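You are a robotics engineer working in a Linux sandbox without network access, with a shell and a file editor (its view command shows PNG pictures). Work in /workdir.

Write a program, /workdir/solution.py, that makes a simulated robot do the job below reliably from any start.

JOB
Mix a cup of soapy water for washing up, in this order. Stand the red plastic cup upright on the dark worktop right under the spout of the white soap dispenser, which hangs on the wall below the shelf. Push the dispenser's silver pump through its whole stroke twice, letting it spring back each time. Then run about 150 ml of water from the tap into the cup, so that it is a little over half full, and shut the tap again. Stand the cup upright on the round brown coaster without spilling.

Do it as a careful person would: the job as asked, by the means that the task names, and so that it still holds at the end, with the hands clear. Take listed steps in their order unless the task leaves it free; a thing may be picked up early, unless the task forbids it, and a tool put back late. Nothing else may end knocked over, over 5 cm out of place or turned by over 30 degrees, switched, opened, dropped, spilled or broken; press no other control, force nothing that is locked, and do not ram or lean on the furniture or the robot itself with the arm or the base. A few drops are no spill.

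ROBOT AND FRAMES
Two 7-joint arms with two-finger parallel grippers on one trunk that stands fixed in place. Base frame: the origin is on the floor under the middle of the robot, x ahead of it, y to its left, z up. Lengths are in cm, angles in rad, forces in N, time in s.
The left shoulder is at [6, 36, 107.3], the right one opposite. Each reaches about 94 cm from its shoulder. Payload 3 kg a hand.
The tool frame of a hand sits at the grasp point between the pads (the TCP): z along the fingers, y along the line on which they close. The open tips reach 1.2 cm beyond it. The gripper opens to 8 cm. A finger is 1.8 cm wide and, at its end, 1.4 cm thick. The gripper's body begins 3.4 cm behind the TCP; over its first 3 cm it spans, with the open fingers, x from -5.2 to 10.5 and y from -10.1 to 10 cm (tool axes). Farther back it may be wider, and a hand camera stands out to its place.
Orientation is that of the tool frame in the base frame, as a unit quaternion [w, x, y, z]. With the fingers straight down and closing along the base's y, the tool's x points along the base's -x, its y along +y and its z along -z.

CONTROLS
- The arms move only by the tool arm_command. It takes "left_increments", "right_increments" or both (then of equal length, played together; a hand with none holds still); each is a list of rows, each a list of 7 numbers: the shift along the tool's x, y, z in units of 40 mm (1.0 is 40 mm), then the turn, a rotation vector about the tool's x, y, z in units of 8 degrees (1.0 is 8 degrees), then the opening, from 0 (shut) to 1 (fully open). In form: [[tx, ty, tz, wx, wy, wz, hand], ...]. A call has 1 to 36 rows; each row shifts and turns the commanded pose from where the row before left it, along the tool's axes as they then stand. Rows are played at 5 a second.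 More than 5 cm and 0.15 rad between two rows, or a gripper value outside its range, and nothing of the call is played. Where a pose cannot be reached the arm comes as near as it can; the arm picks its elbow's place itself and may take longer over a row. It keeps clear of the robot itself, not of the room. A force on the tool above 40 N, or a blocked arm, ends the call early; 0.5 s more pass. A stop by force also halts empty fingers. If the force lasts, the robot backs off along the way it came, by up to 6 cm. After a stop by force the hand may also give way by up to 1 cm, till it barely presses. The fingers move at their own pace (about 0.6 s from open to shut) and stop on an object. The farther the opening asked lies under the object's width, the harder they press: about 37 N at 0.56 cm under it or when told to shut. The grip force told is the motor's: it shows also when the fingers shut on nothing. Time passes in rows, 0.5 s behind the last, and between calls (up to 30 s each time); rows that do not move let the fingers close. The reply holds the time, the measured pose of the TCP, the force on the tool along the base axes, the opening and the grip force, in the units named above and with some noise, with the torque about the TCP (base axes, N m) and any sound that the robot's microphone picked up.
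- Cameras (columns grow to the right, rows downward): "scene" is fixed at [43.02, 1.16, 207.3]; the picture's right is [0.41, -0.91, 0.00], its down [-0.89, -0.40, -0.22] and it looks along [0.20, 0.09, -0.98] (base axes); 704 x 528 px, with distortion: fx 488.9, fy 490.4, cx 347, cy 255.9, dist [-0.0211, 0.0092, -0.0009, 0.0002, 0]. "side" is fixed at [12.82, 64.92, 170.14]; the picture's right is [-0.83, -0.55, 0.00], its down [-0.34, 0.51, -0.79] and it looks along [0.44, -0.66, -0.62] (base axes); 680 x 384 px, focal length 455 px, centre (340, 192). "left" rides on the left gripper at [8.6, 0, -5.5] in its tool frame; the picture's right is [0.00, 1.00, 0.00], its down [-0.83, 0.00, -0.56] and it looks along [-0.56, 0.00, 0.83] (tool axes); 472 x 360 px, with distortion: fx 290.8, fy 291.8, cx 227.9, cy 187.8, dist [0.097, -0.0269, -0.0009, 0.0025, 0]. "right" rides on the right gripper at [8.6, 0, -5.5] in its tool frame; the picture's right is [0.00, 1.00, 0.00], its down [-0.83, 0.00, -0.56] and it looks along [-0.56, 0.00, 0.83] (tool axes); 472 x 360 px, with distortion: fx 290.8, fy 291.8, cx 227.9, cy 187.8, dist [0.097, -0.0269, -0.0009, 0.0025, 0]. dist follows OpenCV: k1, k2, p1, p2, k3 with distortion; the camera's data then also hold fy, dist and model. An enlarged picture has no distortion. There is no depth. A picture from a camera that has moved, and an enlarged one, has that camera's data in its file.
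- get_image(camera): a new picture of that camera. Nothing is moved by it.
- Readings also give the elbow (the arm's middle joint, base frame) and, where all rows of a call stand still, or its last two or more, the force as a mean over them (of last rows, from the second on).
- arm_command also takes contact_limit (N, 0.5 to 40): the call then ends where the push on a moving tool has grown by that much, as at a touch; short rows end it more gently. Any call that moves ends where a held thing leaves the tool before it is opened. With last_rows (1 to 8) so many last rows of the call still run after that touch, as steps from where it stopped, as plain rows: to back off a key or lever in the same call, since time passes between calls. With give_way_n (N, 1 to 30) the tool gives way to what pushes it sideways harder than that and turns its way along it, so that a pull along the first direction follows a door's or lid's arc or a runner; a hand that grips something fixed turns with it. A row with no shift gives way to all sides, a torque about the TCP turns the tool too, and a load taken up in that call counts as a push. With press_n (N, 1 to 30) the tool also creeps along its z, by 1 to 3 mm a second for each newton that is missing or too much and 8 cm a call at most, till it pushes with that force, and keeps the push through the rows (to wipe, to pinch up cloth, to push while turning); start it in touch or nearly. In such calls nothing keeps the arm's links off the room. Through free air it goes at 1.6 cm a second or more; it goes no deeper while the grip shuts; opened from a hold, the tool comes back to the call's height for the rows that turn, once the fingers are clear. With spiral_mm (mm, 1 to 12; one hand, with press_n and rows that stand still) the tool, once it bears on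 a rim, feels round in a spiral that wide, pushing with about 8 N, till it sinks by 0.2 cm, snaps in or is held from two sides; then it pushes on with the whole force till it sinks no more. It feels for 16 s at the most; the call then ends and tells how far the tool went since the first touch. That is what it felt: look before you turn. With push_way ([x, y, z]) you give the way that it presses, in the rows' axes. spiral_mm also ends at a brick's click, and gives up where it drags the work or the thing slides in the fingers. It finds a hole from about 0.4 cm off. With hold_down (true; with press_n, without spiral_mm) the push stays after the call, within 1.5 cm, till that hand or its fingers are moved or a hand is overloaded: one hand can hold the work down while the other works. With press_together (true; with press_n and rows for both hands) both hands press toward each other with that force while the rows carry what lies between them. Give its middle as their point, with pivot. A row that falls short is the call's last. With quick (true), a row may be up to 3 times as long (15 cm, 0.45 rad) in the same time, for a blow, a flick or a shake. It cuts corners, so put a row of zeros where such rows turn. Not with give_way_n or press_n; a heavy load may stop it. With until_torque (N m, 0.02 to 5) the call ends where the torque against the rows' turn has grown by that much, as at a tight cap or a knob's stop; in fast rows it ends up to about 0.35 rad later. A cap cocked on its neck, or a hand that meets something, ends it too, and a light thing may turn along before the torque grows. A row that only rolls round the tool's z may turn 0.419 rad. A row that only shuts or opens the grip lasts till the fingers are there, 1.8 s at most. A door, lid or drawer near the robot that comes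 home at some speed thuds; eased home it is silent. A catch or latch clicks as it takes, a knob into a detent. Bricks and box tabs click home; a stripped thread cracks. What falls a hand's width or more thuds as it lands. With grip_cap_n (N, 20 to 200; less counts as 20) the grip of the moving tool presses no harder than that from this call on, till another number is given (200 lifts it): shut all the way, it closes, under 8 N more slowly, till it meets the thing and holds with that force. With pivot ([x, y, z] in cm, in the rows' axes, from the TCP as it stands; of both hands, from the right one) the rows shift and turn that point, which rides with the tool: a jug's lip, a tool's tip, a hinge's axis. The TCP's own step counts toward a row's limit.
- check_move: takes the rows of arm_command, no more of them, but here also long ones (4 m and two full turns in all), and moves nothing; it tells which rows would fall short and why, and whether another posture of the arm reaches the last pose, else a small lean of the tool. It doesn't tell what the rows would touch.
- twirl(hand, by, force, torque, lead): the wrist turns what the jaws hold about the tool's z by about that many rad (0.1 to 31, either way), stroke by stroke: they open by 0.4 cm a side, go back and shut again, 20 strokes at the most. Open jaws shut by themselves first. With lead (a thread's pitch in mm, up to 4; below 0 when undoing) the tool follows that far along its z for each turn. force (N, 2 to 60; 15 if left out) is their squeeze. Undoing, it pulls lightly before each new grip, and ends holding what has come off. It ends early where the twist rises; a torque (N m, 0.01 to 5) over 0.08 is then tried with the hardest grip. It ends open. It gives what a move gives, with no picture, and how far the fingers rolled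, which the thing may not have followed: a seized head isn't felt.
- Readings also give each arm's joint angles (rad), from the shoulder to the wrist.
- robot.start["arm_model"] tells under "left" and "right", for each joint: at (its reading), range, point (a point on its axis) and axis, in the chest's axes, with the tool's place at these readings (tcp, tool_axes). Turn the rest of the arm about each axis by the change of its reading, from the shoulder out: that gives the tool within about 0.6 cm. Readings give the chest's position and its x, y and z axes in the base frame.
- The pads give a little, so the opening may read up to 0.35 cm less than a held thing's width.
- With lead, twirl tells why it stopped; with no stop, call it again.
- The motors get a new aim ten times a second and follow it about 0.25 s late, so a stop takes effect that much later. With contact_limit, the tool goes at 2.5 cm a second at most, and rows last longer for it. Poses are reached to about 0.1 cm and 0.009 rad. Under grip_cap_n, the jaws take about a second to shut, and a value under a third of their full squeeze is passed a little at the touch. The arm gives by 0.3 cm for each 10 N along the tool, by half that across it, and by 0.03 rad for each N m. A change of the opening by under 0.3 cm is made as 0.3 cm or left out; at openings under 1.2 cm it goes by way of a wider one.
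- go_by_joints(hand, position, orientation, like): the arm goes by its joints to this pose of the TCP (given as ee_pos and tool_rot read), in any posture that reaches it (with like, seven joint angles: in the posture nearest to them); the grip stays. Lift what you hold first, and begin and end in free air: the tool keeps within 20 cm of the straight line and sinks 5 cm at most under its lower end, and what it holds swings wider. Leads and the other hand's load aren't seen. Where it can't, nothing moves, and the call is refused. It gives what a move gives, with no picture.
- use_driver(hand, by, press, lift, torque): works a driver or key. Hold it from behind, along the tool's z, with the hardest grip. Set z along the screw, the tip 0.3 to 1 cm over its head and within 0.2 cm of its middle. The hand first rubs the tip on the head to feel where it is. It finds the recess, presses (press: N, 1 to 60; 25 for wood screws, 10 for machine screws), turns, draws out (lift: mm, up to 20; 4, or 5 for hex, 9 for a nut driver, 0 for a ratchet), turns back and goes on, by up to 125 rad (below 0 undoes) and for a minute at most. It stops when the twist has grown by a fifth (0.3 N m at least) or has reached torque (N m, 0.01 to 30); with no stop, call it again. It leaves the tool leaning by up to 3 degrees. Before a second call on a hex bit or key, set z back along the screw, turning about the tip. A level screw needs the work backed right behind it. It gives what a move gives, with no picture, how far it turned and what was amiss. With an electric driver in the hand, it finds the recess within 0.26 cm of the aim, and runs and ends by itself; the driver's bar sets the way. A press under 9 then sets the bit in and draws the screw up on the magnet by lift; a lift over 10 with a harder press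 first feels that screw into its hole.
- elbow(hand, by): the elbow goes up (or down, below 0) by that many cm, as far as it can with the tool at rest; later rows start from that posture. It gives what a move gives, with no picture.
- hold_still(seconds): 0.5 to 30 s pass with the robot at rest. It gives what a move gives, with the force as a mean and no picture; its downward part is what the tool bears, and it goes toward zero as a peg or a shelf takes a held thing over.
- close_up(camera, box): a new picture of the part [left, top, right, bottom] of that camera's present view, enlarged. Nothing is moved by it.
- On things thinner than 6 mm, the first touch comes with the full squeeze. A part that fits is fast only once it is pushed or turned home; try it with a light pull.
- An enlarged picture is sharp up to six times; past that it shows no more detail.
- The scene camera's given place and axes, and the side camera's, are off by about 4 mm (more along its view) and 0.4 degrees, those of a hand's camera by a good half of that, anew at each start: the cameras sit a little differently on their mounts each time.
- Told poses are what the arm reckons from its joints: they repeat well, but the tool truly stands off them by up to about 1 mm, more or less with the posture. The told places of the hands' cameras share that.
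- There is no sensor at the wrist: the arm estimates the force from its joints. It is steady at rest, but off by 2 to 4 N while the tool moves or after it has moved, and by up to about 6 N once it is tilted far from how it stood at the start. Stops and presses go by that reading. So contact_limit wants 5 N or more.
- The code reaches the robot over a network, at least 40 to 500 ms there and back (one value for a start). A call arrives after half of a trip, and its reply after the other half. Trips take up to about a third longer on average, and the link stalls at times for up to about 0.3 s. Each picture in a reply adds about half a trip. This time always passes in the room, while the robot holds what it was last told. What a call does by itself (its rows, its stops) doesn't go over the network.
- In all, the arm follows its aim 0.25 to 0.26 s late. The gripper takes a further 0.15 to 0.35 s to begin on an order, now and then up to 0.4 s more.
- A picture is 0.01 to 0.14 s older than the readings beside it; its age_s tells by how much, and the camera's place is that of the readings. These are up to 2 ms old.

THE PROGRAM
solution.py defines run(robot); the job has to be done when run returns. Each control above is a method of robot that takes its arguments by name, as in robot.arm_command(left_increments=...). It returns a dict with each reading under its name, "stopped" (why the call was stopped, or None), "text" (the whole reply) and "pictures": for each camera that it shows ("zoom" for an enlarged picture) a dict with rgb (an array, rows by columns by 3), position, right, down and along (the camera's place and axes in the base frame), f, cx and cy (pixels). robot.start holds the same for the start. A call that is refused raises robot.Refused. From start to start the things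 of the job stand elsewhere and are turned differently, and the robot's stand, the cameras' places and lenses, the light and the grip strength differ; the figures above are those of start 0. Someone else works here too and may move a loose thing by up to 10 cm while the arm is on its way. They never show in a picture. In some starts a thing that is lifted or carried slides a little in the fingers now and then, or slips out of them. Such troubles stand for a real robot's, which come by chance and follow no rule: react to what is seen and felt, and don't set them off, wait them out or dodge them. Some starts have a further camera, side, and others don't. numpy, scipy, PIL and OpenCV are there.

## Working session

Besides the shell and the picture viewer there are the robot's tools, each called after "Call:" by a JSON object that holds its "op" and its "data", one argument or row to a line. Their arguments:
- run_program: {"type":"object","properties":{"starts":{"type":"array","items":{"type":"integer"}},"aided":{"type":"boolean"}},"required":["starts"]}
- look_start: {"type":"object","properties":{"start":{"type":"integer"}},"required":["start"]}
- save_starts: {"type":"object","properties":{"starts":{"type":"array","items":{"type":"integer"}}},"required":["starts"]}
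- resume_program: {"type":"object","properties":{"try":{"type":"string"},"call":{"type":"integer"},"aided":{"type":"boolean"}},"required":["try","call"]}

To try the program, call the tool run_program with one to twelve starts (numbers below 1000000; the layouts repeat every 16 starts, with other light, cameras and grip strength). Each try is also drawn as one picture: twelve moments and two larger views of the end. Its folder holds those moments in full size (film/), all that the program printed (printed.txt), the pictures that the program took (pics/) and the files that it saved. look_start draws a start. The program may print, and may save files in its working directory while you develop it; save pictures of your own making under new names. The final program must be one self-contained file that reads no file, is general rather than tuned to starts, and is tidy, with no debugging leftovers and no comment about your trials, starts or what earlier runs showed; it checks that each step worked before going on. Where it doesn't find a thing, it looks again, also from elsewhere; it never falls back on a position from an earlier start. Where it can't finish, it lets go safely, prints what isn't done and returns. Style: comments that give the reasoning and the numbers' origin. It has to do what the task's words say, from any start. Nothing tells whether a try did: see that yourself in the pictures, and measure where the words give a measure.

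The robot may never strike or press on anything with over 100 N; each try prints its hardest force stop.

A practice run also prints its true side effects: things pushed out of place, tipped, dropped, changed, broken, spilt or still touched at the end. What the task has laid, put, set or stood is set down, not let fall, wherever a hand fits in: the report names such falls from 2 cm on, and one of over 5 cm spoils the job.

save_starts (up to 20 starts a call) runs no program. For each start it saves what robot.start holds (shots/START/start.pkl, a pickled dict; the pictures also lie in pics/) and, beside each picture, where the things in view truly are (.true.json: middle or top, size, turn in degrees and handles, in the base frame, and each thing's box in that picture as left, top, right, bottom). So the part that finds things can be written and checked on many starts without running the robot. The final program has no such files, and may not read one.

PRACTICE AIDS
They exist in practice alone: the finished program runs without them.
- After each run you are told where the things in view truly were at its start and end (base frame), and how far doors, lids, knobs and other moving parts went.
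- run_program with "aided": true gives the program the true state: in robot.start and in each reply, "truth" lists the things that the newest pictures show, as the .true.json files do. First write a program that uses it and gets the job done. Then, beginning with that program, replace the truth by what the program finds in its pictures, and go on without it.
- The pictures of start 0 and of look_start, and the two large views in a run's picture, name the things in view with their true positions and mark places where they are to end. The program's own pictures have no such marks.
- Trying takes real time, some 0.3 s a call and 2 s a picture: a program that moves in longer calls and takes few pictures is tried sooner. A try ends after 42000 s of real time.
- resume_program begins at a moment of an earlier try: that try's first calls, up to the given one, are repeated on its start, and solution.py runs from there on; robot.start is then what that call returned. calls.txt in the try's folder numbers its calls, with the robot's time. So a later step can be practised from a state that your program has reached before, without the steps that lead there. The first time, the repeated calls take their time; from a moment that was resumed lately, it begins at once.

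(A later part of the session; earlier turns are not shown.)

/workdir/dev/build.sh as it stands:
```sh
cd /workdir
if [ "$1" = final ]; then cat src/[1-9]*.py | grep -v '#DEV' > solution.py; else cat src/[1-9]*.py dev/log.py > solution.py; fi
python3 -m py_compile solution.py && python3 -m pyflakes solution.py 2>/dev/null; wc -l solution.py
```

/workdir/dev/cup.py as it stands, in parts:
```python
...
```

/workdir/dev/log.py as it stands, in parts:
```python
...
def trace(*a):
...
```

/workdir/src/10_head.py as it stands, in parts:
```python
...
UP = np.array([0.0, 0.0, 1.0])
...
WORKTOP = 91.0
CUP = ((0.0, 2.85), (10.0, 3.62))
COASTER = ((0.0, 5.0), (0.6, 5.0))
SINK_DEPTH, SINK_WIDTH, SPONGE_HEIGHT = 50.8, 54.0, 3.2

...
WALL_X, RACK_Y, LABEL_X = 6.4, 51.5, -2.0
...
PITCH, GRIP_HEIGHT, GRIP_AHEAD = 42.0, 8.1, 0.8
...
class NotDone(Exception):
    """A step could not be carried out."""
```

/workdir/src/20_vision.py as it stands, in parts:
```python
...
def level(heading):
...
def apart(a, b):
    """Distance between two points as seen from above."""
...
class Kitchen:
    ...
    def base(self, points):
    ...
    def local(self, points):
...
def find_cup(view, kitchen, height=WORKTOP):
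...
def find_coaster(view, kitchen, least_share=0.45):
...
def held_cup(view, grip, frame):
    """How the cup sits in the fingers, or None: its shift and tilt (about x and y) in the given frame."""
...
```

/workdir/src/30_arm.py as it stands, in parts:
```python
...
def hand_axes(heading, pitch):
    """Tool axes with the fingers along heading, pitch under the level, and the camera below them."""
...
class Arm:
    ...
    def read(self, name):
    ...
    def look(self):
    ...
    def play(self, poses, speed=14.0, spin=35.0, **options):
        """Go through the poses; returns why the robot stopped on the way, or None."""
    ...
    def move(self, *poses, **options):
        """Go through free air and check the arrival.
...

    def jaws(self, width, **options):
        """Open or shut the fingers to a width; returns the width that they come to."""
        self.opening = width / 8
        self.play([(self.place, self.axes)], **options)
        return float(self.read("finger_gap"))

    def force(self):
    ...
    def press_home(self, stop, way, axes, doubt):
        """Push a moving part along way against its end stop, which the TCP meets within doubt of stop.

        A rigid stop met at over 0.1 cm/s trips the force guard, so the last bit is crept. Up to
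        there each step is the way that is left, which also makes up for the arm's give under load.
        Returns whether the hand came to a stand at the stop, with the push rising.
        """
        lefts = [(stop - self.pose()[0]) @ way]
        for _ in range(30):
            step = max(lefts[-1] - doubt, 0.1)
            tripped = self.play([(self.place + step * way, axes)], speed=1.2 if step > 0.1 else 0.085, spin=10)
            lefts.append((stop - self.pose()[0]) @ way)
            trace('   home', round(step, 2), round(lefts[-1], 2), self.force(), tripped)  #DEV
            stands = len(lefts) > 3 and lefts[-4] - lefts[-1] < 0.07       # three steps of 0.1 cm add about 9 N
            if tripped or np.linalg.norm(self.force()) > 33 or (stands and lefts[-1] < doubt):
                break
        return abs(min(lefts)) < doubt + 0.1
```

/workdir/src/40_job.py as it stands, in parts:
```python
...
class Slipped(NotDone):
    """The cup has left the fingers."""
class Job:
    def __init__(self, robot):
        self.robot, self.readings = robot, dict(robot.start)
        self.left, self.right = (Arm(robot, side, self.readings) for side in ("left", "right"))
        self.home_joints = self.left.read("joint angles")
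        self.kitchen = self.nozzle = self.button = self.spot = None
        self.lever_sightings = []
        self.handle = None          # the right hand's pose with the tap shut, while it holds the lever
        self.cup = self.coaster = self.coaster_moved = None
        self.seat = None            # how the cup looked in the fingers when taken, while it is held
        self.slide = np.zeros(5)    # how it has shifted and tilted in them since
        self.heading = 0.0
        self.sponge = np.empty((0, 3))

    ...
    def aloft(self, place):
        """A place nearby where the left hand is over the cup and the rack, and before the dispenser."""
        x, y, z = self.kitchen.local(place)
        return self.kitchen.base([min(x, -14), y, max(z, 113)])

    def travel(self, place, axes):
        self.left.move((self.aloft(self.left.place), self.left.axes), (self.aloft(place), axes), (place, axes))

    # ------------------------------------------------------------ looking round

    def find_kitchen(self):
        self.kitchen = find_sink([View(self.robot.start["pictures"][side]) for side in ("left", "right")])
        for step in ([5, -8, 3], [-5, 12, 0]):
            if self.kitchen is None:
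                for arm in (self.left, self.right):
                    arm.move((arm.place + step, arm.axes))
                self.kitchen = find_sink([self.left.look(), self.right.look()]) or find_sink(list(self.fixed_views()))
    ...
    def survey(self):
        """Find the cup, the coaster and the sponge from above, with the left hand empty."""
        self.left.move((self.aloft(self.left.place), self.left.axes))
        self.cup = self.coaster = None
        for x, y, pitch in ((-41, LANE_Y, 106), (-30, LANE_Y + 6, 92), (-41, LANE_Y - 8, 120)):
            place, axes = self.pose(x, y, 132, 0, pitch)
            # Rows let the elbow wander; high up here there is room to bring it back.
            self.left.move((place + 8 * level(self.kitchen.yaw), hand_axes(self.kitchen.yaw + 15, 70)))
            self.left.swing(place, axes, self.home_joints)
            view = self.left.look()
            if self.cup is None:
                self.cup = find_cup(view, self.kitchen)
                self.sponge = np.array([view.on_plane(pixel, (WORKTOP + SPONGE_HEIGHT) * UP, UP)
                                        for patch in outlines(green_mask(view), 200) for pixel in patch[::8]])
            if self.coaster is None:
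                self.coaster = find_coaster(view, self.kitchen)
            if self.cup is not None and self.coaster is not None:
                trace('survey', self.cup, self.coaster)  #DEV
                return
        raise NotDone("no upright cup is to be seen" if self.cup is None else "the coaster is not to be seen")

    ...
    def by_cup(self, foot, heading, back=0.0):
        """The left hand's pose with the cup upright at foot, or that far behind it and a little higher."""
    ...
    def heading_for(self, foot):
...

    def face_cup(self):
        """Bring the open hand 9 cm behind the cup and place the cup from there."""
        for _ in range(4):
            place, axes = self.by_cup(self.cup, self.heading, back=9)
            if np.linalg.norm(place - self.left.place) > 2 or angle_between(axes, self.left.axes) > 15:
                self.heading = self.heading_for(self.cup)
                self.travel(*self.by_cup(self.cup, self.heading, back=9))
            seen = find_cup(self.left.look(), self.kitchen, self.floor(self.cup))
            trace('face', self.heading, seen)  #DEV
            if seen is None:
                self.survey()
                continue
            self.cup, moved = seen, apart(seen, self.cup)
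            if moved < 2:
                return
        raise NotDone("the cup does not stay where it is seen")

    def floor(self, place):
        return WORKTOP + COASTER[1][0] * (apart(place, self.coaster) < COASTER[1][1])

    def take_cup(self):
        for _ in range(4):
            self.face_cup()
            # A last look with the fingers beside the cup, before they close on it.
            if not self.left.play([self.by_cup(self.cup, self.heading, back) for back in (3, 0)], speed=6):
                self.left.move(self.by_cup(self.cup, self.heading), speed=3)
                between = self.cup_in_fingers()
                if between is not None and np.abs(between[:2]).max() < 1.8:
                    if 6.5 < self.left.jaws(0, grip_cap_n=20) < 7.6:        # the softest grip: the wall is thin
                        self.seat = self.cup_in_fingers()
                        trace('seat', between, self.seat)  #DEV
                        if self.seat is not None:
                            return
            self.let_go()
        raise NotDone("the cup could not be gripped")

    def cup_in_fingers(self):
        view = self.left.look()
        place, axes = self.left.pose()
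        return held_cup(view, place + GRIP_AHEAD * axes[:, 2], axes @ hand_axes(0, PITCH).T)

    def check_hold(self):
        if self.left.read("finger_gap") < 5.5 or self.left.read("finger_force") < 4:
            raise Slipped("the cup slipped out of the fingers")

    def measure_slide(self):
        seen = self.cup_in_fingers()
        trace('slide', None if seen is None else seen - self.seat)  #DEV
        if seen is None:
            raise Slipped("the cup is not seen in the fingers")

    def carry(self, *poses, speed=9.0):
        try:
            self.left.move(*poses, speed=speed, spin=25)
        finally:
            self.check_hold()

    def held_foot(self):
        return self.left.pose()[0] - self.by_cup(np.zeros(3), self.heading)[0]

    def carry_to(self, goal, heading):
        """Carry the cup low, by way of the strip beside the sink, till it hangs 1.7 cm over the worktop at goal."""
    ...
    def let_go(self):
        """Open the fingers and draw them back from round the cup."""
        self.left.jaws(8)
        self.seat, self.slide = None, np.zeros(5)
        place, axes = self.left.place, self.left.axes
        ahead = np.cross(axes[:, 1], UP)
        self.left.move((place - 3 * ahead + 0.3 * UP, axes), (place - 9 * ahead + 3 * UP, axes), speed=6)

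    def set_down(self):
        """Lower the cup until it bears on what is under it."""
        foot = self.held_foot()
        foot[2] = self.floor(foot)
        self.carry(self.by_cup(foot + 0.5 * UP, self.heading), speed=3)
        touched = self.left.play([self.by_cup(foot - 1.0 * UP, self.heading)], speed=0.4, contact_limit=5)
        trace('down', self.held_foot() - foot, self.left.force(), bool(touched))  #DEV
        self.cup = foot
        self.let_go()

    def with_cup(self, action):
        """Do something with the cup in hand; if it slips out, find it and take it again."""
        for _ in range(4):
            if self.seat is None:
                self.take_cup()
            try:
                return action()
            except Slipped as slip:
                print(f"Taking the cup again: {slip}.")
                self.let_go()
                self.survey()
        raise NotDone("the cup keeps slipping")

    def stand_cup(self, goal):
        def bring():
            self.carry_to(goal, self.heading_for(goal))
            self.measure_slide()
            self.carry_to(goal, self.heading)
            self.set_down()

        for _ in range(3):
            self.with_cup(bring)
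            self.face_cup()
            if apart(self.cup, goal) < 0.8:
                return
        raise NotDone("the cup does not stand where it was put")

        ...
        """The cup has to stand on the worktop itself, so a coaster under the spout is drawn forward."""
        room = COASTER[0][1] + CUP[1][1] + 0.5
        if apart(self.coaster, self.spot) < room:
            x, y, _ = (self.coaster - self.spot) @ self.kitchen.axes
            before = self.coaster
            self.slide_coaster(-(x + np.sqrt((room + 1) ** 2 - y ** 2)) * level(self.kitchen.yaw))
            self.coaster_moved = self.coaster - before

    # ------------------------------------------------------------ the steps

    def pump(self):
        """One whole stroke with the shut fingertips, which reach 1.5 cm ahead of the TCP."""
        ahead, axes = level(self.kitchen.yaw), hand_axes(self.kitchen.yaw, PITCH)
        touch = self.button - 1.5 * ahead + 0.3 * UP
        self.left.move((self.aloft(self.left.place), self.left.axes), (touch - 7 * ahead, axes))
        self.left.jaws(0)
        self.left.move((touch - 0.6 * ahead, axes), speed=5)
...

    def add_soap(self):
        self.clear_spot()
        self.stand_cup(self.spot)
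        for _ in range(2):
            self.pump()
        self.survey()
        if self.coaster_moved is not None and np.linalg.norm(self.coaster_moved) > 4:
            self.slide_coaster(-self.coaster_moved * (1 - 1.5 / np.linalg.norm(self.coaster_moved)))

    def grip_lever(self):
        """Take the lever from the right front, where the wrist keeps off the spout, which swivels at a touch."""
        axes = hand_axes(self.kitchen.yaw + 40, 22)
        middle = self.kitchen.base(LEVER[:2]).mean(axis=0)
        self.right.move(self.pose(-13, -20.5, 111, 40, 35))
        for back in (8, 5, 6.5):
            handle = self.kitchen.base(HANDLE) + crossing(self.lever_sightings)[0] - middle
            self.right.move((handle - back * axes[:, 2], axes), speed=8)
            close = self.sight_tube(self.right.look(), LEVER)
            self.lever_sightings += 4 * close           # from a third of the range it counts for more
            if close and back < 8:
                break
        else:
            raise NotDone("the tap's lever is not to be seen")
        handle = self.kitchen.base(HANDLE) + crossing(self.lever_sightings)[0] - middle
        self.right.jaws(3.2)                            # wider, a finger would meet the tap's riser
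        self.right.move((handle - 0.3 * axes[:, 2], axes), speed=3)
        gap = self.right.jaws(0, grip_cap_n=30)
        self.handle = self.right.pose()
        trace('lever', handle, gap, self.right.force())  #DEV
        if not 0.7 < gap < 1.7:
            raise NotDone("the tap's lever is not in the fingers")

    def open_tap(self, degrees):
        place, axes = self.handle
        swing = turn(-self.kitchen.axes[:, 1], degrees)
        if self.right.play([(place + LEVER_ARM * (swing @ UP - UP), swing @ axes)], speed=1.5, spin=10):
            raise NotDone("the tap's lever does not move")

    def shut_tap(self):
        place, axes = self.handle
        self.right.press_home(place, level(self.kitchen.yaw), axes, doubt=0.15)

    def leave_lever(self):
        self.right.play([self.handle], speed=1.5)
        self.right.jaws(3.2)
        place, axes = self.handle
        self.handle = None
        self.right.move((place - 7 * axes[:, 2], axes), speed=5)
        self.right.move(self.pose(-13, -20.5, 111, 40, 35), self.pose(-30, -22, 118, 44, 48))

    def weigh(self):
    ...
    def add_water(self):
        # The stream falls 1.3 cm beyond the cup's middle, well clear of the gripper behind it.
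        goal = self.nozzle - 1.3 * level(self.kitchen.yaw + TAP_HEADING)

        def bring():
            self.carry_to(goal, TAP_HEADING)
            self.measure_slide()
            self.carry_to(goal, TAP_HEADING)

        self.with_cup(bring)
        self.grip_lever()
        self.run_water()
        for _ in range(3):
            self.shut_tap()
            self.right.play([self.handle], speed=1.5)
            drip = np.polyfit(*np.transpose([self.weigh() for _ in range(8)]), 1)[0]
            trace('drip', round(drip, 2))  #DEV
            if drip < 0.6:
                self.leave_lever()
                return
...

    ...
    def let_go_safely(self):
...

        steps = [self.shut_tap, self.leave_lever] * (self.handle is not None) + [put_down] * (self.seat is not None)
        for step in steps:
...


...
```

```bash
cd /workdir && sed -i 's/CUP = ((0.0, 2.85), (10.0, 3.62))/CUP = ((0.0, 2.83), (10.0, 3.6))/' src/10_head.py && python3 - <<'E'
p='src/40_job.py'; s=open(p).read()
def between(a,b,new):
    global s
    i=s.index(a); j=s.index(b,i); s=s[:i]+new+s[j:]
s=s.replace("""        self.cup = self.coaster = self.coaster_moved = None
        self.seat = None            # how the cup looked in the fingers when taken, while it is held
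        self.slide = np.zeros(5)    # how it has shifted and tilted in them since
        self.heading = 0.0
""","""        self.cup = self.coaster = None
        self.holding, self.heading = False, 0.0
        self.slide = np.zeros(5)    # how far the held cup is shifted and tilted from its proper seat
""")
between("    def face_cup","    def floor",'''    def face_cup(self):
        """Bring the open hand 9 cm behind the cup, looking on the way, and place the cup from there."""
        for _ in range(8):
            place, axes = self.by_cup(self.cup, self.heading, back=9)
            if apart(place, self.left.place) < 2.5 and self.left.place[2] < 118:
                self.left.move((place, axes))
            else:
                self.heading = self.heading_for(self.cup)
                place = self.by_cup(self.cup, self.heading, back=9)[0]
                self.travel(np.append(place[:2], 113), hand_axes(self.kitchen.yaw + self.heading, 62))
            seen = find_cup(self.left.look(), self.kitchen, self.floor(self.cup))
            trace('face', self.heading, self.left.place, seen)  #DEV
            if seen is None:
                self.survey()
                continue
            self.cup, moved = seen, apart(seen, self.cup)
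            if moved < 1.5 and self.left.place[2] < 108:
                return
        raise NotDone("the cup does not stay where it is seen")

''')
between("    def take_cup","    def carry(",'''    def take_cup(self):
        for _ in range(4):
            self.face_cup()
            if not self.left.play([self.by_cup(self.cup, self.heading, back) for back in (3, 0)], speed=6):
                self.left.move(self.by_cup(self.cup, self.heading), speed=3)
                between = self.cup_in_fingers()
                trace('between', between)  #DEV
                if between is not None and np.abs(between[:2]).max() < 1.0:
                    self.holding = 6.5 < self.left.jaws(0, grip_cap_n=20) < 7.6    # the softest grip, for a thin wall
                    if self.holding:
                        return
            self.let_go()
        raise NotDone("the cup could not be gripped")

    def cup_in_fingers(self):
        view = self.left.look()
        place, axes = self.left.pose()
        return held_cup(view, place + GRIP_AHEAD * axes[:, 2], axes @ hand_axes(0, PITCH).T)

    def check_hold(self):
        if self.left.read("finger_gap") < 5.5 or self.left.read("finger_force") < 4:
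            raise Slipped("the cup slipped out of the fingers")

    def measure_slide(self):
        seen = self.cup_in_fingers()
        trace('slide', seen)  #DEV
        if seen is None:
            raise Slipped("the cup is not seen in the fingers")

''')
between("    def carry(","    def held_foot",'''    def carry(self, *poses, speed=9.0):
        try:
            for pose in poses:
                self.left.move(pose, speed=speed, spin=25)
                self.left.keep_elbow_up()
        finally:
            self.check_hold()

''')
s=s.replace("self.seat, self.slide = None, np.zeros(5)","self.holding, self.slide = False, np.zeros(5)")
s=s.replace("if self.seat is None:","if not self.holding:").replace("(self.seat is not None)","self.holding")
between("    def travel","    # ------------------------------------------------------------ looking",'''    def travel(self, place, axes):
        self.left.move((self.aloft(self.left.place), self.left.axes), (self.aloft(place), axes), (place, axes))
        self.left.keep_elbow_up()

''')
between("    def stand_cup","    # ------------------------------------------------------------ the steps",'''    # ------------------------------------------------------------ under the dispenser

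    def plan_room(self):
        """Where the cup is to stand, and how the coaster has to be pushed for that, if at all.

        The cup must be on the worktop itself. Its mouth is 7 cm wide, so it may stand a little off
        the spout's line if that spares the coaster a long way. The coaster stays off the sink's rim,
        the rack and the wall, and so does the cup that pushes it.
        """
        spot, coaster = self.kitchen.local([self.spot, self.coaster])

        def fits(place, radius):
            return place[0] < WALL_X - radius and SINK_WIDTH / 2 + radius < place[1] < RACK_Y - radius

        plans = []
        for length in np.arange(0, 9, 0.1):
            for way in map(level, range(0, 360, 5) if length else [0]):
                end = coaster + length * way
                aside = max(TOUCHING + 0.5 - apart(end, spot), 0)
                if aside <= 1.5 and (not length or fits(end, 5.2) and fits(coaster - (TOUCHING + 1) * way, 3.3)):
                    stand = self.kitchen.base(spot + aside * (spot - end) / apart(end, spot))
                    plans.append((max(length - 2.5, 0) + 0.1 * length + aside ** 2 / 2, stand, length * way))
        if not plans:
            raise NotDone("the coaster cannot be pushed from under the dispenser")
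        _, stand, push = min(plans, key=lambda plan: plan[0])
        return stand, self.kitchen.axes @ push

    def push_coaster(self, push):
        """Nudge the coaster along with the cup's foot; it is too wide and too flat for the fingers."""
        way = push / np.linalg.norm(push)
        start, end = self.coaster - (TOUCHING + 1) * way, self.coaster + push - TOUCHING * way
        self.carry_to(start, self.heading_for(start))
        self.measure_slide()
        self.touch_down()
        skim = (self.held_foot()[2] + 0.15 - WORKTOP) * UP
        self.carry(self.by_cup(start + UP, self.heading), self.by_cup(start + skim, self.heading),
                   self.by_cup(end + skim, self.heading), self.by_cup(end - 0.5 * way + skim, self.heading), speed=2)
        self.coaster = self.coaster + push

    def stand_under_spout(self):
        def bring():
            stand, push = self.plan_room()
            trace('plan', stand - self.spot, push)  #DEV
            if np.linalg.norm(push) > 0.3:
                self.push_coaster(push)
            self.carry_to(stand, self.heading_for(stand))
            self.measure_slide()
            self.carry_to(stand, self.heading)
            self.set_down()

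        for _ in range(4):
            if apart(self.cup, self.spot) < 2.0 and apart(self.cup, self.coaster) > TOUCHING - 0.3:
                return
            self.with_cup(bring)
            self.look_under_spout()
        raise NotDone("the cup does not stand under the dispenser")

    def look_under_spout(self):
        """Place the cup and the coaster afresh, from beside the pump and steeply above them."""
        x, y, z = self.kitchen.local(self.button)
        self.travel(*self.pose(x - 9, y, z - 4, 0, 88))
        view = self.left.look()
        cup, coaster = find_cup(view, self.kitchen), find_coaster(view, self.kitchen, 0.3)
        trace('under', cup, coaster)  #DEV
        if cup is None:
            self.survey()
        else:
            self.cup, self.coaster = cup, self.coaster if coaster is None else coaster

''')
between("    def set_down","    def with_cup",'''    def touch_down(self):
        """Lower the cup until it bears on what is under it."""
        foot = self.held_foot()
        foot[2] = self.floor(foot)
        self.carry(self.by_cup(foot + 0.6 * UP, self.heading), speed=3)
        touched = self.left.play([self.by_cup(foot - 1.0 * UP, self.heading)], speed=0.4, contact_limit=5)
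        trace('down', self.held_foot() - foot, self.left.force(), bool(touched))  #DEV
        self.cup = foot

    def set_down(self):
        self.touch_down()
        self.let_go()

''')
between("    def add_soap","    def grip_lever",'''    def add_soap(self):
        for _ in range(2):
            self.stand_under_spout()
            self.pump()
            self.look_under_spout()
        self.survey()

''')
s=s.replace("""        self.right.play([self.handle], speed=1.5)
        self.right.jaws(3.2)
        place, axes = self.handle""","""        self.right.jaws(3.2)
        place, axes = self.handle""")
s=s.replace("""            self.shut_tap()
            self.right.play([self.handle], speed=1.5)
""","""            self.shut_tap()
""")
between("    def shut_tap","    def leave_lever",'''    def shut_tap(self):
        """Press the lever home and open the fingers there, since any way back would open it again."""
        place, axes = self.handle
        if self.right.opening:
            self.right.jaws(0)
        for _ in range(3):
            self.right.press_home(place, level(self.kitchen.yaw), axes, doubt=0.15)
            if (place - self.right.pose()[0]) @ level(self.kitchen.yaw) < 0.06:
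                break
        self.right.jaws(3.2)

''')
s=s.replace("""        self.right.jaws(3.2)
        place, axes = self.handle
        self.handle = None""","""        place, axes = self.handle
        self.handle = None""")
open(p,'w').write(s)
p='src/30_arm.py'; s=open(p).read()
s=s.replace("    def jaws(",'''    def keep_elbow_up(self):
        """Rows let the elbow sink, and nothing keeps it off the dish rack. Its highest is 140 cm."""
        if self.read("elbow")[2] < 126:
            try:
                before = self.read("elbow")  #DEV
                self.readings.update(self.robot.elbow(hand=self.side, by=float(134 - self.read("elbow")[2])))
                trace('elbow', before, self.read("elbow"), self.pose()[0] - self.place)  #DEV
            except self.robot.Refused:
                pass

    def jaws(''')
s=s.replace("speed=1.2 if step > 0.1 else 0.085","speed=1.2 if step > 0.1 else 0.065")
open(p,'w').write(s)
p='src/10_head.py'; s=open(p).read()
s=s.replace("SINK_DEPTH, SINK","TOUCHING = COASTER[0][1] + CUP[0][1]        # between their middles, side by side\nSINK_DEPTH, SINK")
open(p,'w').write(s)
E
sh dev/build.sh
```

```text
1031 solution.py
```

Call:
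{"op": "run_program", "data": {
  "starts": [3,5,6,8,9,10],
  "aided": true
}}

```text
start 3: the program ran to its end; ended at 290 s after 203 calls; force stops 1, the hardest at 40 N; side effects: none; picture: runs/010_start3/film.png
truly, at the start (base frame, cm): plastic cup middle [46.1, 10.5, 96.0], turned 65.0 degrees; spot under the soap dispenser top [73.0, 16.0, 91.0], turned -90.0 degrees; dish soap pump middle [74.4, 16.0, 121.9], slid to -0.0 (shut 0.0, open 1.1); coaster middle [72.8, 11.0, 91.3], turned -133.0 degrees; tap spout middle [70.0, -22.0, 118.2], turned to 0.0 degrees (shut 0.0, open 60.0); tumbler middle [72.6, 23.0, 161.6], turned -90.0 degrees; tumbler middle [72.6, 14.0, 161.6], turned -90.0 degrees; tumbler middle [72.6, 5.0, 161.6], turned -90.0 degrees
truly, at the end (base frame, cm): plastic cup middle [75.7, 10.0, 96.6], turned 64.0 degrees; spot under the soap dispenser top [73.0, 16.0, 91.0], turned -90.0 degrees; dish soap pump middle [74.4, 16.0, 121.9], slid to -0.0 (shut 0.0, open 1.1); coaster middle [76.3, 10.0, 91.3], turned -134.0 degrees; tap spout middle [70.0, -22.0, 118.2], turned to -0.0 degrees (shut 0.0, open 60.0); plug middle [77.2, -3.0, 92.6], turned -90.0 degrees; tap lever middle [77.8, -28.0, 98.2], turned to 0.0 degrees (shut 0.0, open 40.0); sponge middle [40.0, 31.2, 92.6]; tumbler middle [72.6, 14.0, 161.6], turned -90.0 degrees; tumbler middle [72.6, 5.0, 161.6], turned -90.0 degrees; tumbler middle [72.6, 23.0, 161.6], turned -90.0 degrees
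truly, parts that move: dish soap pump slides from 0 (shut) to 11 (open) mm: -0 at the start, -0 to 11 on the way, -0 at the end; tap spout turns from 0 (shut) to 60 (open) degrees: 0 at the start, 0 to 0 on the way, -0 at the end; tap lever turns from 0 (shut) to 40 (open) degrees: 0 at the start, 0 to 4.4 on the way, 0 at the end
Done: the cup of soapy water stands on the coaster.

start 5: the program ran to its end; ended at 319 s after 184 calls; force stops 0; side effects: none; picture: runs/010_start5/film.png
truly, at the start (base frame, cm): plastic cup middle [31.8, 29.2, 96.0], turned -141.0 degrees; spot under the soap dispenser top [73.0, 21.0, 91.0], turned -90.0 degrees; dish soap pump middle [74.4, 21.0, 121.9], slid to -0.0 (shut 0.0, open 1.1); coaster middle [37.0, 16.8, 91.3], turned -172.0 degrees; tumbler middle [72.6, 19.0, 161.6], turned -90.0 degrees; tumbler middle [72.6, 10.0, 161.6], turned -90.0 degrees
truly, at the end (base frame, cm): plastic cup middle [36.8, 16.9, 96.6], turned 179.0 degrees; spot under the soap dispenser top [73.0, 21.0, 91.0], turned -90.0 degrees; dish soap pump middle [74.4, 21.0, 121.9], slid to -0.0 (shut 0.0, open 1.1); coaster middle [37.0, 16.8, 91.3], turned -172.0 degrees; tap spout middle [70.0, -17.0, 118.2], turned to 0.0 degrees (shut 0.0, open 60.0); sponge middle [43.0, 33.0, 92.6]; tap lever middle [77.8, -23.0, 98.2], turned to 0.0 degrees (shut 0.0, open 40.0)
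truly, parts that move: dish soap pump slides from 0 (shut) to 11 (open) mm: -0 at the start, -0 to 11 on the way, -0 at the end; tap spout turns from 0 (shut) to 60 (open) degrees: 0 at the start, 0 to 0 on the way, 0 at the end; tap lever turns from 0 (shut) to 40 (open) degrees: 0 at the start, 0 to 4.4 on the way, 0 at the end; top sink unit drawer slides from 0 (shut) to 475 (open) mm: 0 at the start, 0 to 0 on the way, 0 at the end
Done: the cup of soapy water stands on the coaster.

start 6: the program ran to its end; ended at 330 s after 193 calls; force stops 1, the hardest at 40 N; side effects: none; picture: runs/010_start6/film.png
truly, at the start (base frame, cm): plastic cup middle [36.6, 18.9, 96.0], turned -73.0 degrees; spot under the soap dispenser top [83.0, 11.0, 91.0], turned -90.0 degrees; dish soap pump middle [84.4, 11.0, 121.9], slid to -0.0 (shut 0.0, open 1.1); coaster middle [77.2, 9.0, 91.3], turned -3.0 degrees; tap spout middle [80.0, -27.0, 118.2], turned to 0.0 degrees (shut 0.0, open 60.0)
truly, at the end (base frame, cm): plastic cup middle [75.0, 8.1, 96.6], turned -122.0 degrees; spot under the soap dispenser top [83.0, 11.0, 91.0], turned -90.0 degrees; dish soap pump middle [84.4, 11.0, 121.9], slid to -0.0 (shut 0.0, open 1.1); coaster middle [75.3, 8.2, 91.3], turned -3.0 degrees; tap spout middle [80.0, -27.0, 118.2], turned to -0.0 degrees (shut 0.0, open 60.0); sponge middle [47.3, 23.0, 92.6]; plug middle [87.2, -8.0, 92.6], turned -90.0 degrees; tap lever middle [87.8, -33.0, 98.2], turned to 0.0 degrees (shut 0.0, open 40.0); tumbler middle [82.6, 9.0, 161.6], turned -90.0 degrees; tumbler middle [82.6, 0.0, 161.6], turned -90.0 degrees; dish rack middle [68.3, 45.0, 97.3], turned -90.0 degrees
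truly, parts that move: dish soap pump slides from 0 (shut) to 11 (open) mm: -0 at the start, -0 to 11 on the way, -0 at the end; tap spout turns from 0 (shut) to 60 (open) degrees: 0 at the start, 0 to 0 on the way, -0 at the end; tap lever turns from 0 (shut) to 40 (open) degrees: 0 at the start, 0 to 5.2 on the way, 0 at the end; top sink unit drawer slides from 0 (shut) to 475 (open) mm: 0 at the start, 0 to 0 on the way, 0 at the end
Done: the cup of soapy water stands on the coaster.

start 8: the program ran to its end; ended at 302 s after 197 calls; force stops 0; side effects: none; picture: runs/010_start8/film.png
truly, at the start (base frame, cm): plastic cup middle [35.1, 11.3, 96.0], turned -23.0 degrees; spot under the soap dispenser top [73.0, 16.0, 91.0], turned -90.0 degrees; dish soap pump middle [74.4, 16.0, 121.9], slid to -0.0 (shut 0.0, open 1.1); coaster middle [78.1, 17.3, 91.3], turned 13.0 degrees; tumbler middle [72.6, 23.0, 161.6], turned -90.0 degrees; tumbler middle [72.6, 14.0, 161.6], turned -90.0 degrees; tumbler middle [72.6, 5.0, 161.6], turned -90.0 degrees
truly, at the end (base frame, cm): plastic cup middle [78.4, 20.1, 96.6], turned -3.0 degrees; spot under the soap dispenser top [73.0, 16.0, 91.0], turned -90.0 degrees; dish soap pump middle [74.4, 16.0, 121.9], slid to -0.0 (shut 0.0, open 1.1); coaster middle [79.0, 20.2, 91.3], turned 11.0 degrees; tap spout middle [70.0, -22.0, 118.2], turned to -0.0 degrees (shut 0.0, open 60.0); sponge middle [46.3, 28.0, 92.6]; plug middle [77.2, -3.0, 92.6], turned -90.0 degrees; dish rack middle [67.3, 50.0, 97.3], turned -90.0 degrees; tap lever middle [77.8, -28.0, 98.2], turned to 0.0 degrees (shut 0.0, open 40.0); tumbler middle [72.6, 23.0, 161.6], turned -90.0 degrees; tumbler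 middle [72.6, 14.0, 161.6], turned -90.0 degrees; tumbler middle [72.6, 5.0, 161.6], turned -90.0 degrees
truly, parts that move: dish soap pump slides from 0 (shut) to 11 (open) mm: -0 at the start, -0 to 11 on the way, -0 at the end; tap spout turns from 0 (shut) to 60 (open) degrees: 0 at the start, 0 to 0 on the way, -0 at the end; tap lever turns from 0 (shut) to 40 (open) degrees: 0 at the start, 0 to 4.5 on the way, 0 at the end
Done: the cup of soapy water stands on the coaster.

start 9: the program ran to its end; ended at 271 s after 189 calls; force stops 0; side effects: none; picture: runs/010_start9/film.png
truly, at the start (base frame, cm): plastic cup middle [44.2, 16.5, 96.0], turned -90.0 degrees; spot under the soap dispenser top [83.0, 21.0, 91.0], turned -90.0 degrees; dish soap pump middle [84.4, 21.0, 121.9], slid to -0.0 (shut 0.0, open 1.1); coaster middle [59.4, 24.9, 91.3], turned 124.0 degrees; tumbler middle [82.6, 19.0, 161.6], turned -90.0 degrees; tumbler middle [82.6, 10.0, 161.6], turned -90.0 degrees
truly, at the end (base frame, cm): plastic cup middle [59.5, 25.1, 96.6], turned -66.0 degrees; spot under the soap dispenser top [83.0, 21.0, 91.0], turned -90.0 degrees; dish soap pump middle [84.4, 21.0, 121.9], slid to -0.0 (shut 0.0, open 1.1); coaster middle [59.4, 24.9, 91.3], turned 124.0 degrees; tap spout middle [80.0, -17.0, 118.2], turned to 0.0 degrees (shut 0.0, open 60.0); sponge middle [45.3, 33.0, 92.6]; tap lever middle [87.8, -23.0, 98.2], turned to 0.0 degrees (shut 0.0, open 40.0); dish rack middle [66.3, 55.0, 97.3], turned -90.0 degrees; ice tub lid middle [62.0, -75.0, 94.3], turned -90.0 degrees
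truly, parts that move: dish soap pump slides from 0 (shut) to 11 (open) mm: -0 at the start, -0 to 11 on the way, -0 at the end; tap spout turns from 0 (shut) to 60 (open) degrees: 0 at the start, 0 to 0 on the way, 0 at the end; tap lever turns from 0 (shut) to 40 (open) degrees: 0 at the start, 0 to 4.7 on the way, 0 at the end; top sink unit drawer slides from 0 (shut) to 475 (open) mm: 0 at the start, 0 to 0 on the way, 0 at the end
Done: the cup of soapy water stands on the coaster.

start 10: the program ran to its end; ended at 327 s after 184 calls; force stops 0; side effects: none; picture: runs/010_start10/film.png
truly, at the start (base frame, cm): plastic cup middle [48.0, 10.7, 96.0], turned -81.0 degrees; spot under the soap dispenser top [78.0, 16.0, 91.0], turned -90.0 degrees; dish soap pump middle [79.4, 16.0, 121.9], slid to -0.0 (shut 0.0, open 1.1); coaster middle [74.5, 13.7, 91.3], turned 118.0 degrees; kitchen timer middle [75.6, 33.0, 158.7], turned -90.0 degrees; tumbler middle [77.6, 23.0, 161.6], turned -90.0 degrees; tumbler middle [77.6, 14.0, 161.6], turned -90.0 degrees; dial middle [75.6, 33.0, 161.8], turned to 0.0 degrees (shut 0.0, open 355.0); tumbler middle [77.6, 5.0, 161.6], turned -90.0 degrees; tap spout middle [75.0, -22.0, 118.2], turned to 0.0 degrees (shut 0.0, open 60.0)
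truly, at the end (base frame, cm): plastic cup middle [71.8, 12.5, 96.6], turned -81.0 degrees; spot under the soap dispenser top [78.0, 16.0, 91.0], turned -90.0 degrees; dish soap pump middle [79.4, 16.0, 121.9], slid to -0.0 (shut 0.0, open 1.1); coaster middle [72.1, 12.3, 91.3], turned 116.0 degrees; tap spout middle [75.0, -22.0, 118.2], turned to -0.0 degrees (shut 0.0, open 60.0); sponge middle [52.0, 28.0, 92.6]; plug middle [82.2, -3.0, 92.6], turned -90.0 degrees; tap lever middle [82.8, -28.0, 98.2], turned to 0.0 degrees (shut 0.0, open 40.0); tumbler middle [77.6, 14.0, 161.6], turned -90.0 degrees; tumbler middle [77.6, 5.0, 161.6], turned -90.0 degrees; tumbler middle [77.6, 23.0, 161.6], turned -90.0 degrees; kitchen timer middle [75.6, 33.0, 158.7], turned -90.0 degrees
truly, parts that move: dish soap pump slides from 0 (shut) to 11 (open) mm: -0 at the start, -0 to 11 on the way, -0 at the end; dial turns from 0 (shut) to 355 (open) degrees: 0 at the start, 0 to 0 on the way, 0 at the end; tap spout turns from 0 (shut) to 60 (open) degrees: 0 at the start, 0 to 0 on the way, -0 at the end; tap lever turns from 0 (shut) to 40 (open) degrees: 0 at the start, 0 to 5.3 on the way, 0 at the end; top sink unit drawer slides from 0 (shut) to 475 (open) mm: 0 at the start, 0 to 0 on the way, 0 at the end
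Done: the cup of soapy water stands on the coaster.
```

```bash
cd /workdir && for s in 3 5 6; do echo == $s; grep -v ' home' runs/010_start$s/trace.txt | cut -c1-150; python3 dev/cup.py runs/010_start$s; done; for s in 8 9 10; do echo == $s; grep -E 'open|full|drip|lever|elbow|REF|NOTE' runs/010_start$s/trace.txt | cut -c1-150; python3 dev/cup.py runs/010_start$s; done
```

```text
== 3
[12 t13] kitchen [ 77.7  -22.25   0.  ] 0.0 nozzle [ 59.22 -21.81 113.94] button [ 73.96  16.06 121.88]
[17 t19] survey [46.07 10.47 91.  ] [72.58 11.07 91.  ]
[20 t22] face 10 [ 36.62   8.81 113.  ] [46.08 10.42 91.  ]
[22 t24] face 10 [ 36.63   8.76 102.64] [46.17 10.46 91.  ]
[25 t27] between [ 0.07  0.12 -0.54 -0.22 -0.18]
[26 t28] plan [-0.71  1.3   0.  ] [ 3.86 -1.04  0.  ]
[31 t34] slide [-0.04 -0.03  0.12  0.04 -0.43]
[33 t38] down [-0.09 -0.12 -0.04] [ 0.4 -2.6 -0.9] True
[42 t48] slide [-0.04  0.02  0.09  0.23  0.33]
[46 t53] down [-0.04  0.06  0.  ] [ 1.9 -1.5  0.2] True
[50 t60] under [72.2  17.44 91.  ] [76.19 10.05 91.  ]
[59 t80]   STOP stopped in row 7 (left hand): the force on the tool passed its limit at 40 N (the readings are from after the stop); the commanded pos
[66 t87] sprang -0.0
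[68 t90] under [72.19 17.4  91.  ] [76.19 10.01 91.  ]
[85 t122] sprang -0.25
[87 t124] under [72.17 17.4  91.  ] [76.18  9.98 91.  ]
[92 t133] survey [71.91 17.42 91.  ] [76.05 10.09 91.  ]
[95 t137] face 20 [ 62.89  14.14 113.  ] [72.22 17.4  91.  ]
[97 t139] face 20 [ 63.2   14.12 102.64] [72.39 17.47 91.  ]
[100 t142] between [-0.19  0.03 -0.1   0.14  0.14]
[108 t155] slide [-0.2  -0.03  0.   -0.18  0.44]
[118 t167] lever [ 77.69 -28.62 104.81] 1.17 [ 0.1 -0.3  0.4]
[124 t176] open 4.0 5.02 34 [-0.61  0.   -0.02] [1.1 1.4 1.1]
[139 t197] full 4.92 138
[157 t226] drip 0.81
[170 t248] drip -0.38
[180 t264] slide [-0.28  0.   -0.01  0.15 -0.55]
[183 t264] coaster [75.62  9.78 91.  ] [None, None]
[187 t270] down [-0.08 -0.06  0.12] [ 1.2 -1.7 -1.1] True
[198 t284] survey [76.14  9.87 91.  ] [76.14  9.95 91.  ]
3 plastic cup [46.1 10.5 96. ] tilt 0 
3 coaster [72.8 11.  91.3] tilt 0 
31 plastic cup [64.  13.3 97.6] tilt 0 [ 0.1  -0.02 -0.  ]
42 plastic cup [72.4 17.4 97.7] tilt 1 [0.02 0.03 0.06]
42 coaster [76.3 10.  91.3] tilt 0 
50 plastic cup [72.3 17.5 96. ] tilt 0 
108 plastic cup [ 58.4 -20.6  97.6] tilt 0 [-0.17 -0.03 -0.07]
180 plastic cup [75.7 10.  97.4] tilt 0 [-0.27 -0.03 -0.15]
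194 plastic cup [75.7 10.  96.6] tilt 0 
== 5
[12 t17] kitchen [ 77.7 -17.    0. ] 0.0 nozzle [ 59.02 -16.86 113.97] button [ 73.79  20.93 121.62]
[17 t24] survey [31.6  29.24 91.  ] [36.78 16.8  91.  ]
[20 t31] elbow [-22.6   25.48 119.11] [ -6.7   50.82 133.52] [0.09 0.   0.02]
[21 t31] face 60 [ 26.8   20.93 113.  ] [31.71 29.03 91.  ]
[23 t33] face 60 [ 26.91  20.72 102.64] [31.77 29.16 91.  ]
[26 t37] between [ 0.06  0.07 -0.55  0.07 -0.06]
[27 t40] plan [0. 0. 0.] [0. 0. 0.]
[32 t49] slide [-0.01  0.03 -0.08  0.13  0.9 ]
[37 t58] down [-0.01 -0.05 -0.08] [-2.   1.   2.2] True
[41 t65] under [72.71 20.83 91.  ] None
[60 t106] sprang -0.09
[62 t109] under [72.72 20.8  91.  ] None
[82 t152] sprang -0.09
[85 t157] under [72.72 20.84 91.  ] None
[90 t164] survey [72.4  20.83 91.  ] [36.77 16.82 91.  ]
[93 t169] face 10 [ 62.95  19.17 113.  ] [72.71 20.76 91.  ]
[95 t171] face 10 [ 63.26  19.09 102.64] [72.86 20.79 91.  ]
[99 t176] between [ 0.14  0.03 -0.07  0.14  1.29]
[106 t189] slide [ 0.05  0.02  0.01  0.03 -0.02]
[116 t205] lever [ 77.74 -23.47 104.8 ] 1.2 [ 0.   0.3 -1.3]
[122 t215] open 4.0 4.51 36 [-0.58  0.   -0.04] [3.2 3.8 2.1]
[137 t240] full 4.35 143
[155 t275] drip -0.23
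[166 t292] slide [ 0.07 -0.   -0.04  0.1   0.02]
[169 t292] coaster [35.72 16.33 91.  ] [array([35.93, 17.46, 91.  ]), array([36.44, 16.25, 91.  ])]
[173 t301] down [-0.03 -0.08  0.01] [-1.6  0.1  1.5] True
[180 t313] survey [36.89 16.67 91.  ] [36.86 16.72 91.  ]
3 plastic cup [31.8 29.2 96. ] tilt 0 
3 coaster [37.  16.8 91.3] tilt 0 
32 plastic cup [73.1 21.3 97.7] tilt 0 [ 0.08  0.15 -0.05]
41 plastic cup [73.1 20.9 96. ] tilt 0 
106 plastic cup [ 58.5 -15.8  97.6] tilt 0 [ 0.19  0.18 -0.06]
166 plastic cup [37.  16.9 97.7] tilt 0 [ 0.25 -0.01 -0.04]
180 plastic cup [36.8 16.9 96.6] tilt 0 
== 6
[12 t18] kitchen [ 87.45 -27.43   0.  ] -0.5 nozzle [ 69.29 -26.79 113.92] button [ 83.87  11.15 121.89]
[17 t25] survey [36.57 18.9  91.  ] [77.07  8.94 91.  ]
[21 t31] face 60 [ 31.7   10.64 113.  ] [36.74 18.77 91.  ]
[23 t34] face 60 [ 31.87  10.5  102.64] [36.78 18.92 91.  ]
[26 t38] between [ 0.08  0.07 -0.72  0.21 -1.01]
[27 t40] plan [0.12 0.05 0.  ] [-1.7 -0.6  0. ]
[32 t52] elbow [ 28.18  19.81 124.9 ] [ 28.91  21.7  125.69] [-0.05  0.02 -0.06]
[33 t52] slide [-0.18 -0.06  0.24  0.11  0.58]
[35 t55] elbow [ 29.02  20.92 125.02] [ 29.52  22.49 125.51] [ 0.   -0.04 -0.11]
[36 t58] down [-0.08 -0.08  0.  ] [-1.3  0.9 -0.5] True
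[38 t61] elbow [ 28.6   20.3  124.82] [ 29.39  22.5  125.61] [-0.01  0.02  0.01]
[40 t64] elbow [ 29.3   21.42 125.  ] [ 30.02  23.32 125.5 ] [0.01 0.05 0.01]
[47 t71] slide [-0.18 -0.02  0.27  0.17  0.47]
[51 t78] down [ 0.04 -0.01 -0.01] [-1.5  1.9  1. ] True
[55 t85] under [83.13 11.15 91.  ] [75.36  8.25 91.  ]
[74 t125] sprang -0.0
[76 t130] elbow [ 29.92  23.19 125.58] [ 29.92  23.19 125.58] [ 0.1   0.07 -0.05]
[77 t130] under [83.12 11.13 91.  ] [75.35  8.23 91.  ]
[88 t157]   STOP stopped in row 5 (left hand): the force on the tool passed its limit at 40 N (the readings are from after the stop); the commanded po
[95 t166] sprang -0.0
[97 t171] elbow [ 29.72  22.9  125.5 ] [ 29.89  24.8  126.49] [ 0.01  0.03 -0.08]
[98 t171] under [83.15 11.13 91.  ] [75.37  8.24 91.  ]
[103 t181] survey [82.79 10.95 91.  ] [75.24  8.17 91.  ]
[106 t186] face 10 [ 73.33   9.37 113.  ] [83.09 11.23 91.  ]
[108 t188] face 10 [ 73.63   9.65 102.64] [83.47 11.28 91.  ]
[111 t192] between [-0.2   0.09 -0.    0.34  1.32]
[117 t206] elbow [ 33.89  22.99 118.31] [ 30.48  19.5  121.19] [-0.08 -0.09  0.09]
[119 t209] elbow [ 30.48  19.5  121.19] [ 29.3   18.21 121.8 ] [-0.08 -0.07  0.07]
[120 t209] slide [-0.26 -0.02  0.03 -0.2   0.57]
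[122 t212] elbow [ 29.3   18.21 121.8 ] [ 29.3   18.21 121.8 ] [-0.07 -0.08  0.07]
[124 t214] elbow [ 29.3   18.21 121.8 ] [ 29.3   18.21 121.8 ] [-0.07 -0.08  0.07]
[132 t226] lever [ 87.59 -33.72 104.81] 1.18 [ 5.3 -2.6  4.4]
[138 t236] open 4.0 4.88 39 [-0.68  0.01 -0.08] [ 4.9 -4.5  4.2]
[148 t252] full 5.95 143
[166 t286] drip -0.69
[175 t301] slide [-0.3  -0.04  0.02  0.19  0.21]
[178 t301] coaster [74.87  8.15 91.  ] [array([74.76,  8.5 , 91.  ]), None]
[182 t310] down [ 0.   -0.03  0.16] [-2.3  1.5  0.2] True
[189 t324] survey [75.68  7.89 91.  ] [75.29  8.08 91.  ]
3 plastic cup [36.6 18.9 96. ] tilt 0 
3 coaster [77.2  9.  91.3] tilt 0 
33 plastic cup [85.2 11.7 97.7] tilt 0 [-0.18 -0.18  0.05]
47 plastic cup [83.1 11.1 97.7] tilt 0 [-0.21 -0.13  0.06]
47 coaster [75.3  8.2 91.3] tilt 0 
55 plastic cup [83.1 11.2 96. ] tilt 0 
120 plastic cup [ 68.2 -25.7  97.7] tilt 0 [-0.22 -0.18 -0.07]
175 plastic cup [75.   8.1 97.6] tilt 0 [-0.3  -0.04 -0.16]
189 plastic cup [75.   8.1 96.6] tilt 0 
== 8
[20 t27] elbow [-20.9  38.2 125.7] [ -7.39  49.8  133.69] [ 0.01 -0.09  0.02]
[128 t195] lever [ 77.83 -28.51 104.8 ] 1.21 [-3.1 -0.1 -0.3]
[134 t204] open 4.0 4.05 30 [-0.59 -0.01 -0.05] [2.8 2.9 0.6]
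[149 t227] full 4.74 143
[166 t258] drip -0.32
3 plastic cup [35.1 11.3 96. ] tilt 0 
3 coaster [78.1 17.3 91.3] tilt 0 
32 plastic cup [74.9  8.8 97.8] tilt 0 [0.13 0.01 0.06]
43 plastic cup [72.2 15.3 97.7] tilt 1 [0.14 0.02 0.01]
43 coaster [79.  20.2 91.3] tilt 0 
51 plastic cup [72.2 15.3 96. ] tilt 0 
118 plastic cup [ 58.6 -20.6  97.8] tilt 0 [ 0.03 -0.04  0.07]
175 plastic cup [78.6 20.1 97.7] tilt 0 [0.05 0.02 0.05]
189 plastic cup [78.4 20.1 96.6] tilt 0 
== 9
[27 t29] elbow [-22.51  27.71 121.  ] [-11.31  45.6  133.29] [0.02 0.05 0.04]
[37 t40] elbow [-20.41  19.3  116.7 ] [-12.49  29.39 133.4 ] [-0.04  0.13  0.03]
[108 t162] elbow [ 34.09  31.11 123.19] [ 29.1   24.79 127.51] [-0.08  0.03  0.05]
[120 t174] lever [ 87.73 -23.49 104.8 ] 1.2 [ 1.5 -0.7 -1. ]
[126 t183] open 4.0 4.66 31 [-0.61  0.01 -0.04] [-1.   0.3 -0.2]
[140 t202] full 5.29 138
[158 t231] drip -0.68
[167 t247] elbow [  3.49   5.72 119.18] [  7.1   16.6  133.49] [ 0.07  0.09 -0.11]
3 plastic cup [44.2 16.5 96. ] tilt 0 
3 coaster [59.4 24.9 91.3] tilt 0 
22 plastic cup [39.1 17.  96. ] tilt 0 
40 plastic cup [83.  21.1 97.8] tilt 0 [-0.16 -0.08  0.06]
48 plastic cup [83.  21.1 96. ] tilt 0 
110 plastic cup [ 68.5 -15.7  96.8] tilt 2 [ 0.01  0.1  -0.95]
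169 plastic cup [59.3 25.1 96.7] tilt 1 [-0.18  0.03 -0.9 ]
185 plastic cup [59.5 25.1 96.6] tilt 0 
== 10
[113 t204] elbow [ 31.79  27.02 125.1 ] [ 28.11  23.11 127.59] [ 0.07  0.09 -0.13]
[125 t221] lever [ 82.61 -28.42 104.8 ] 1.18 [ 3.3 -4.2  0.2]
[131 t231] open 4.0 5.55 45 [-0.62 -0.01 -0.04] [ 2.2 -2.9 -1.5]
[139 t244] full 6.46 139
[157 t279] drip -0.31
3 plastic cup [48.  10.7 96. ] tilt 0 
3 coaster [74.5 13.7 91.3] tilt 0 
32 plastic cup [81.9 18.2 97.6] tilt 0 [ 0.05  0.04 -0.04]
43 plastic cup [79.1 16.7 97.7] tilt 1 [ 0.09  0.   -0.  ]
43 coaster [72.1 12.3 91.3] tilt 0 
51 plastic cup [79.1 16.7 96. ] tilt 0 
115 plastic cup [ 63.1 -20.6  97.5] tilt 0 [-0.26  0.04 -0.08]
166 plastic cup [71.7 12.5 97.7] tilt 0 [-0.19  0.09 -0.04]
180 plastic cup [71.8 12.5 96.6] tilt 0 
```

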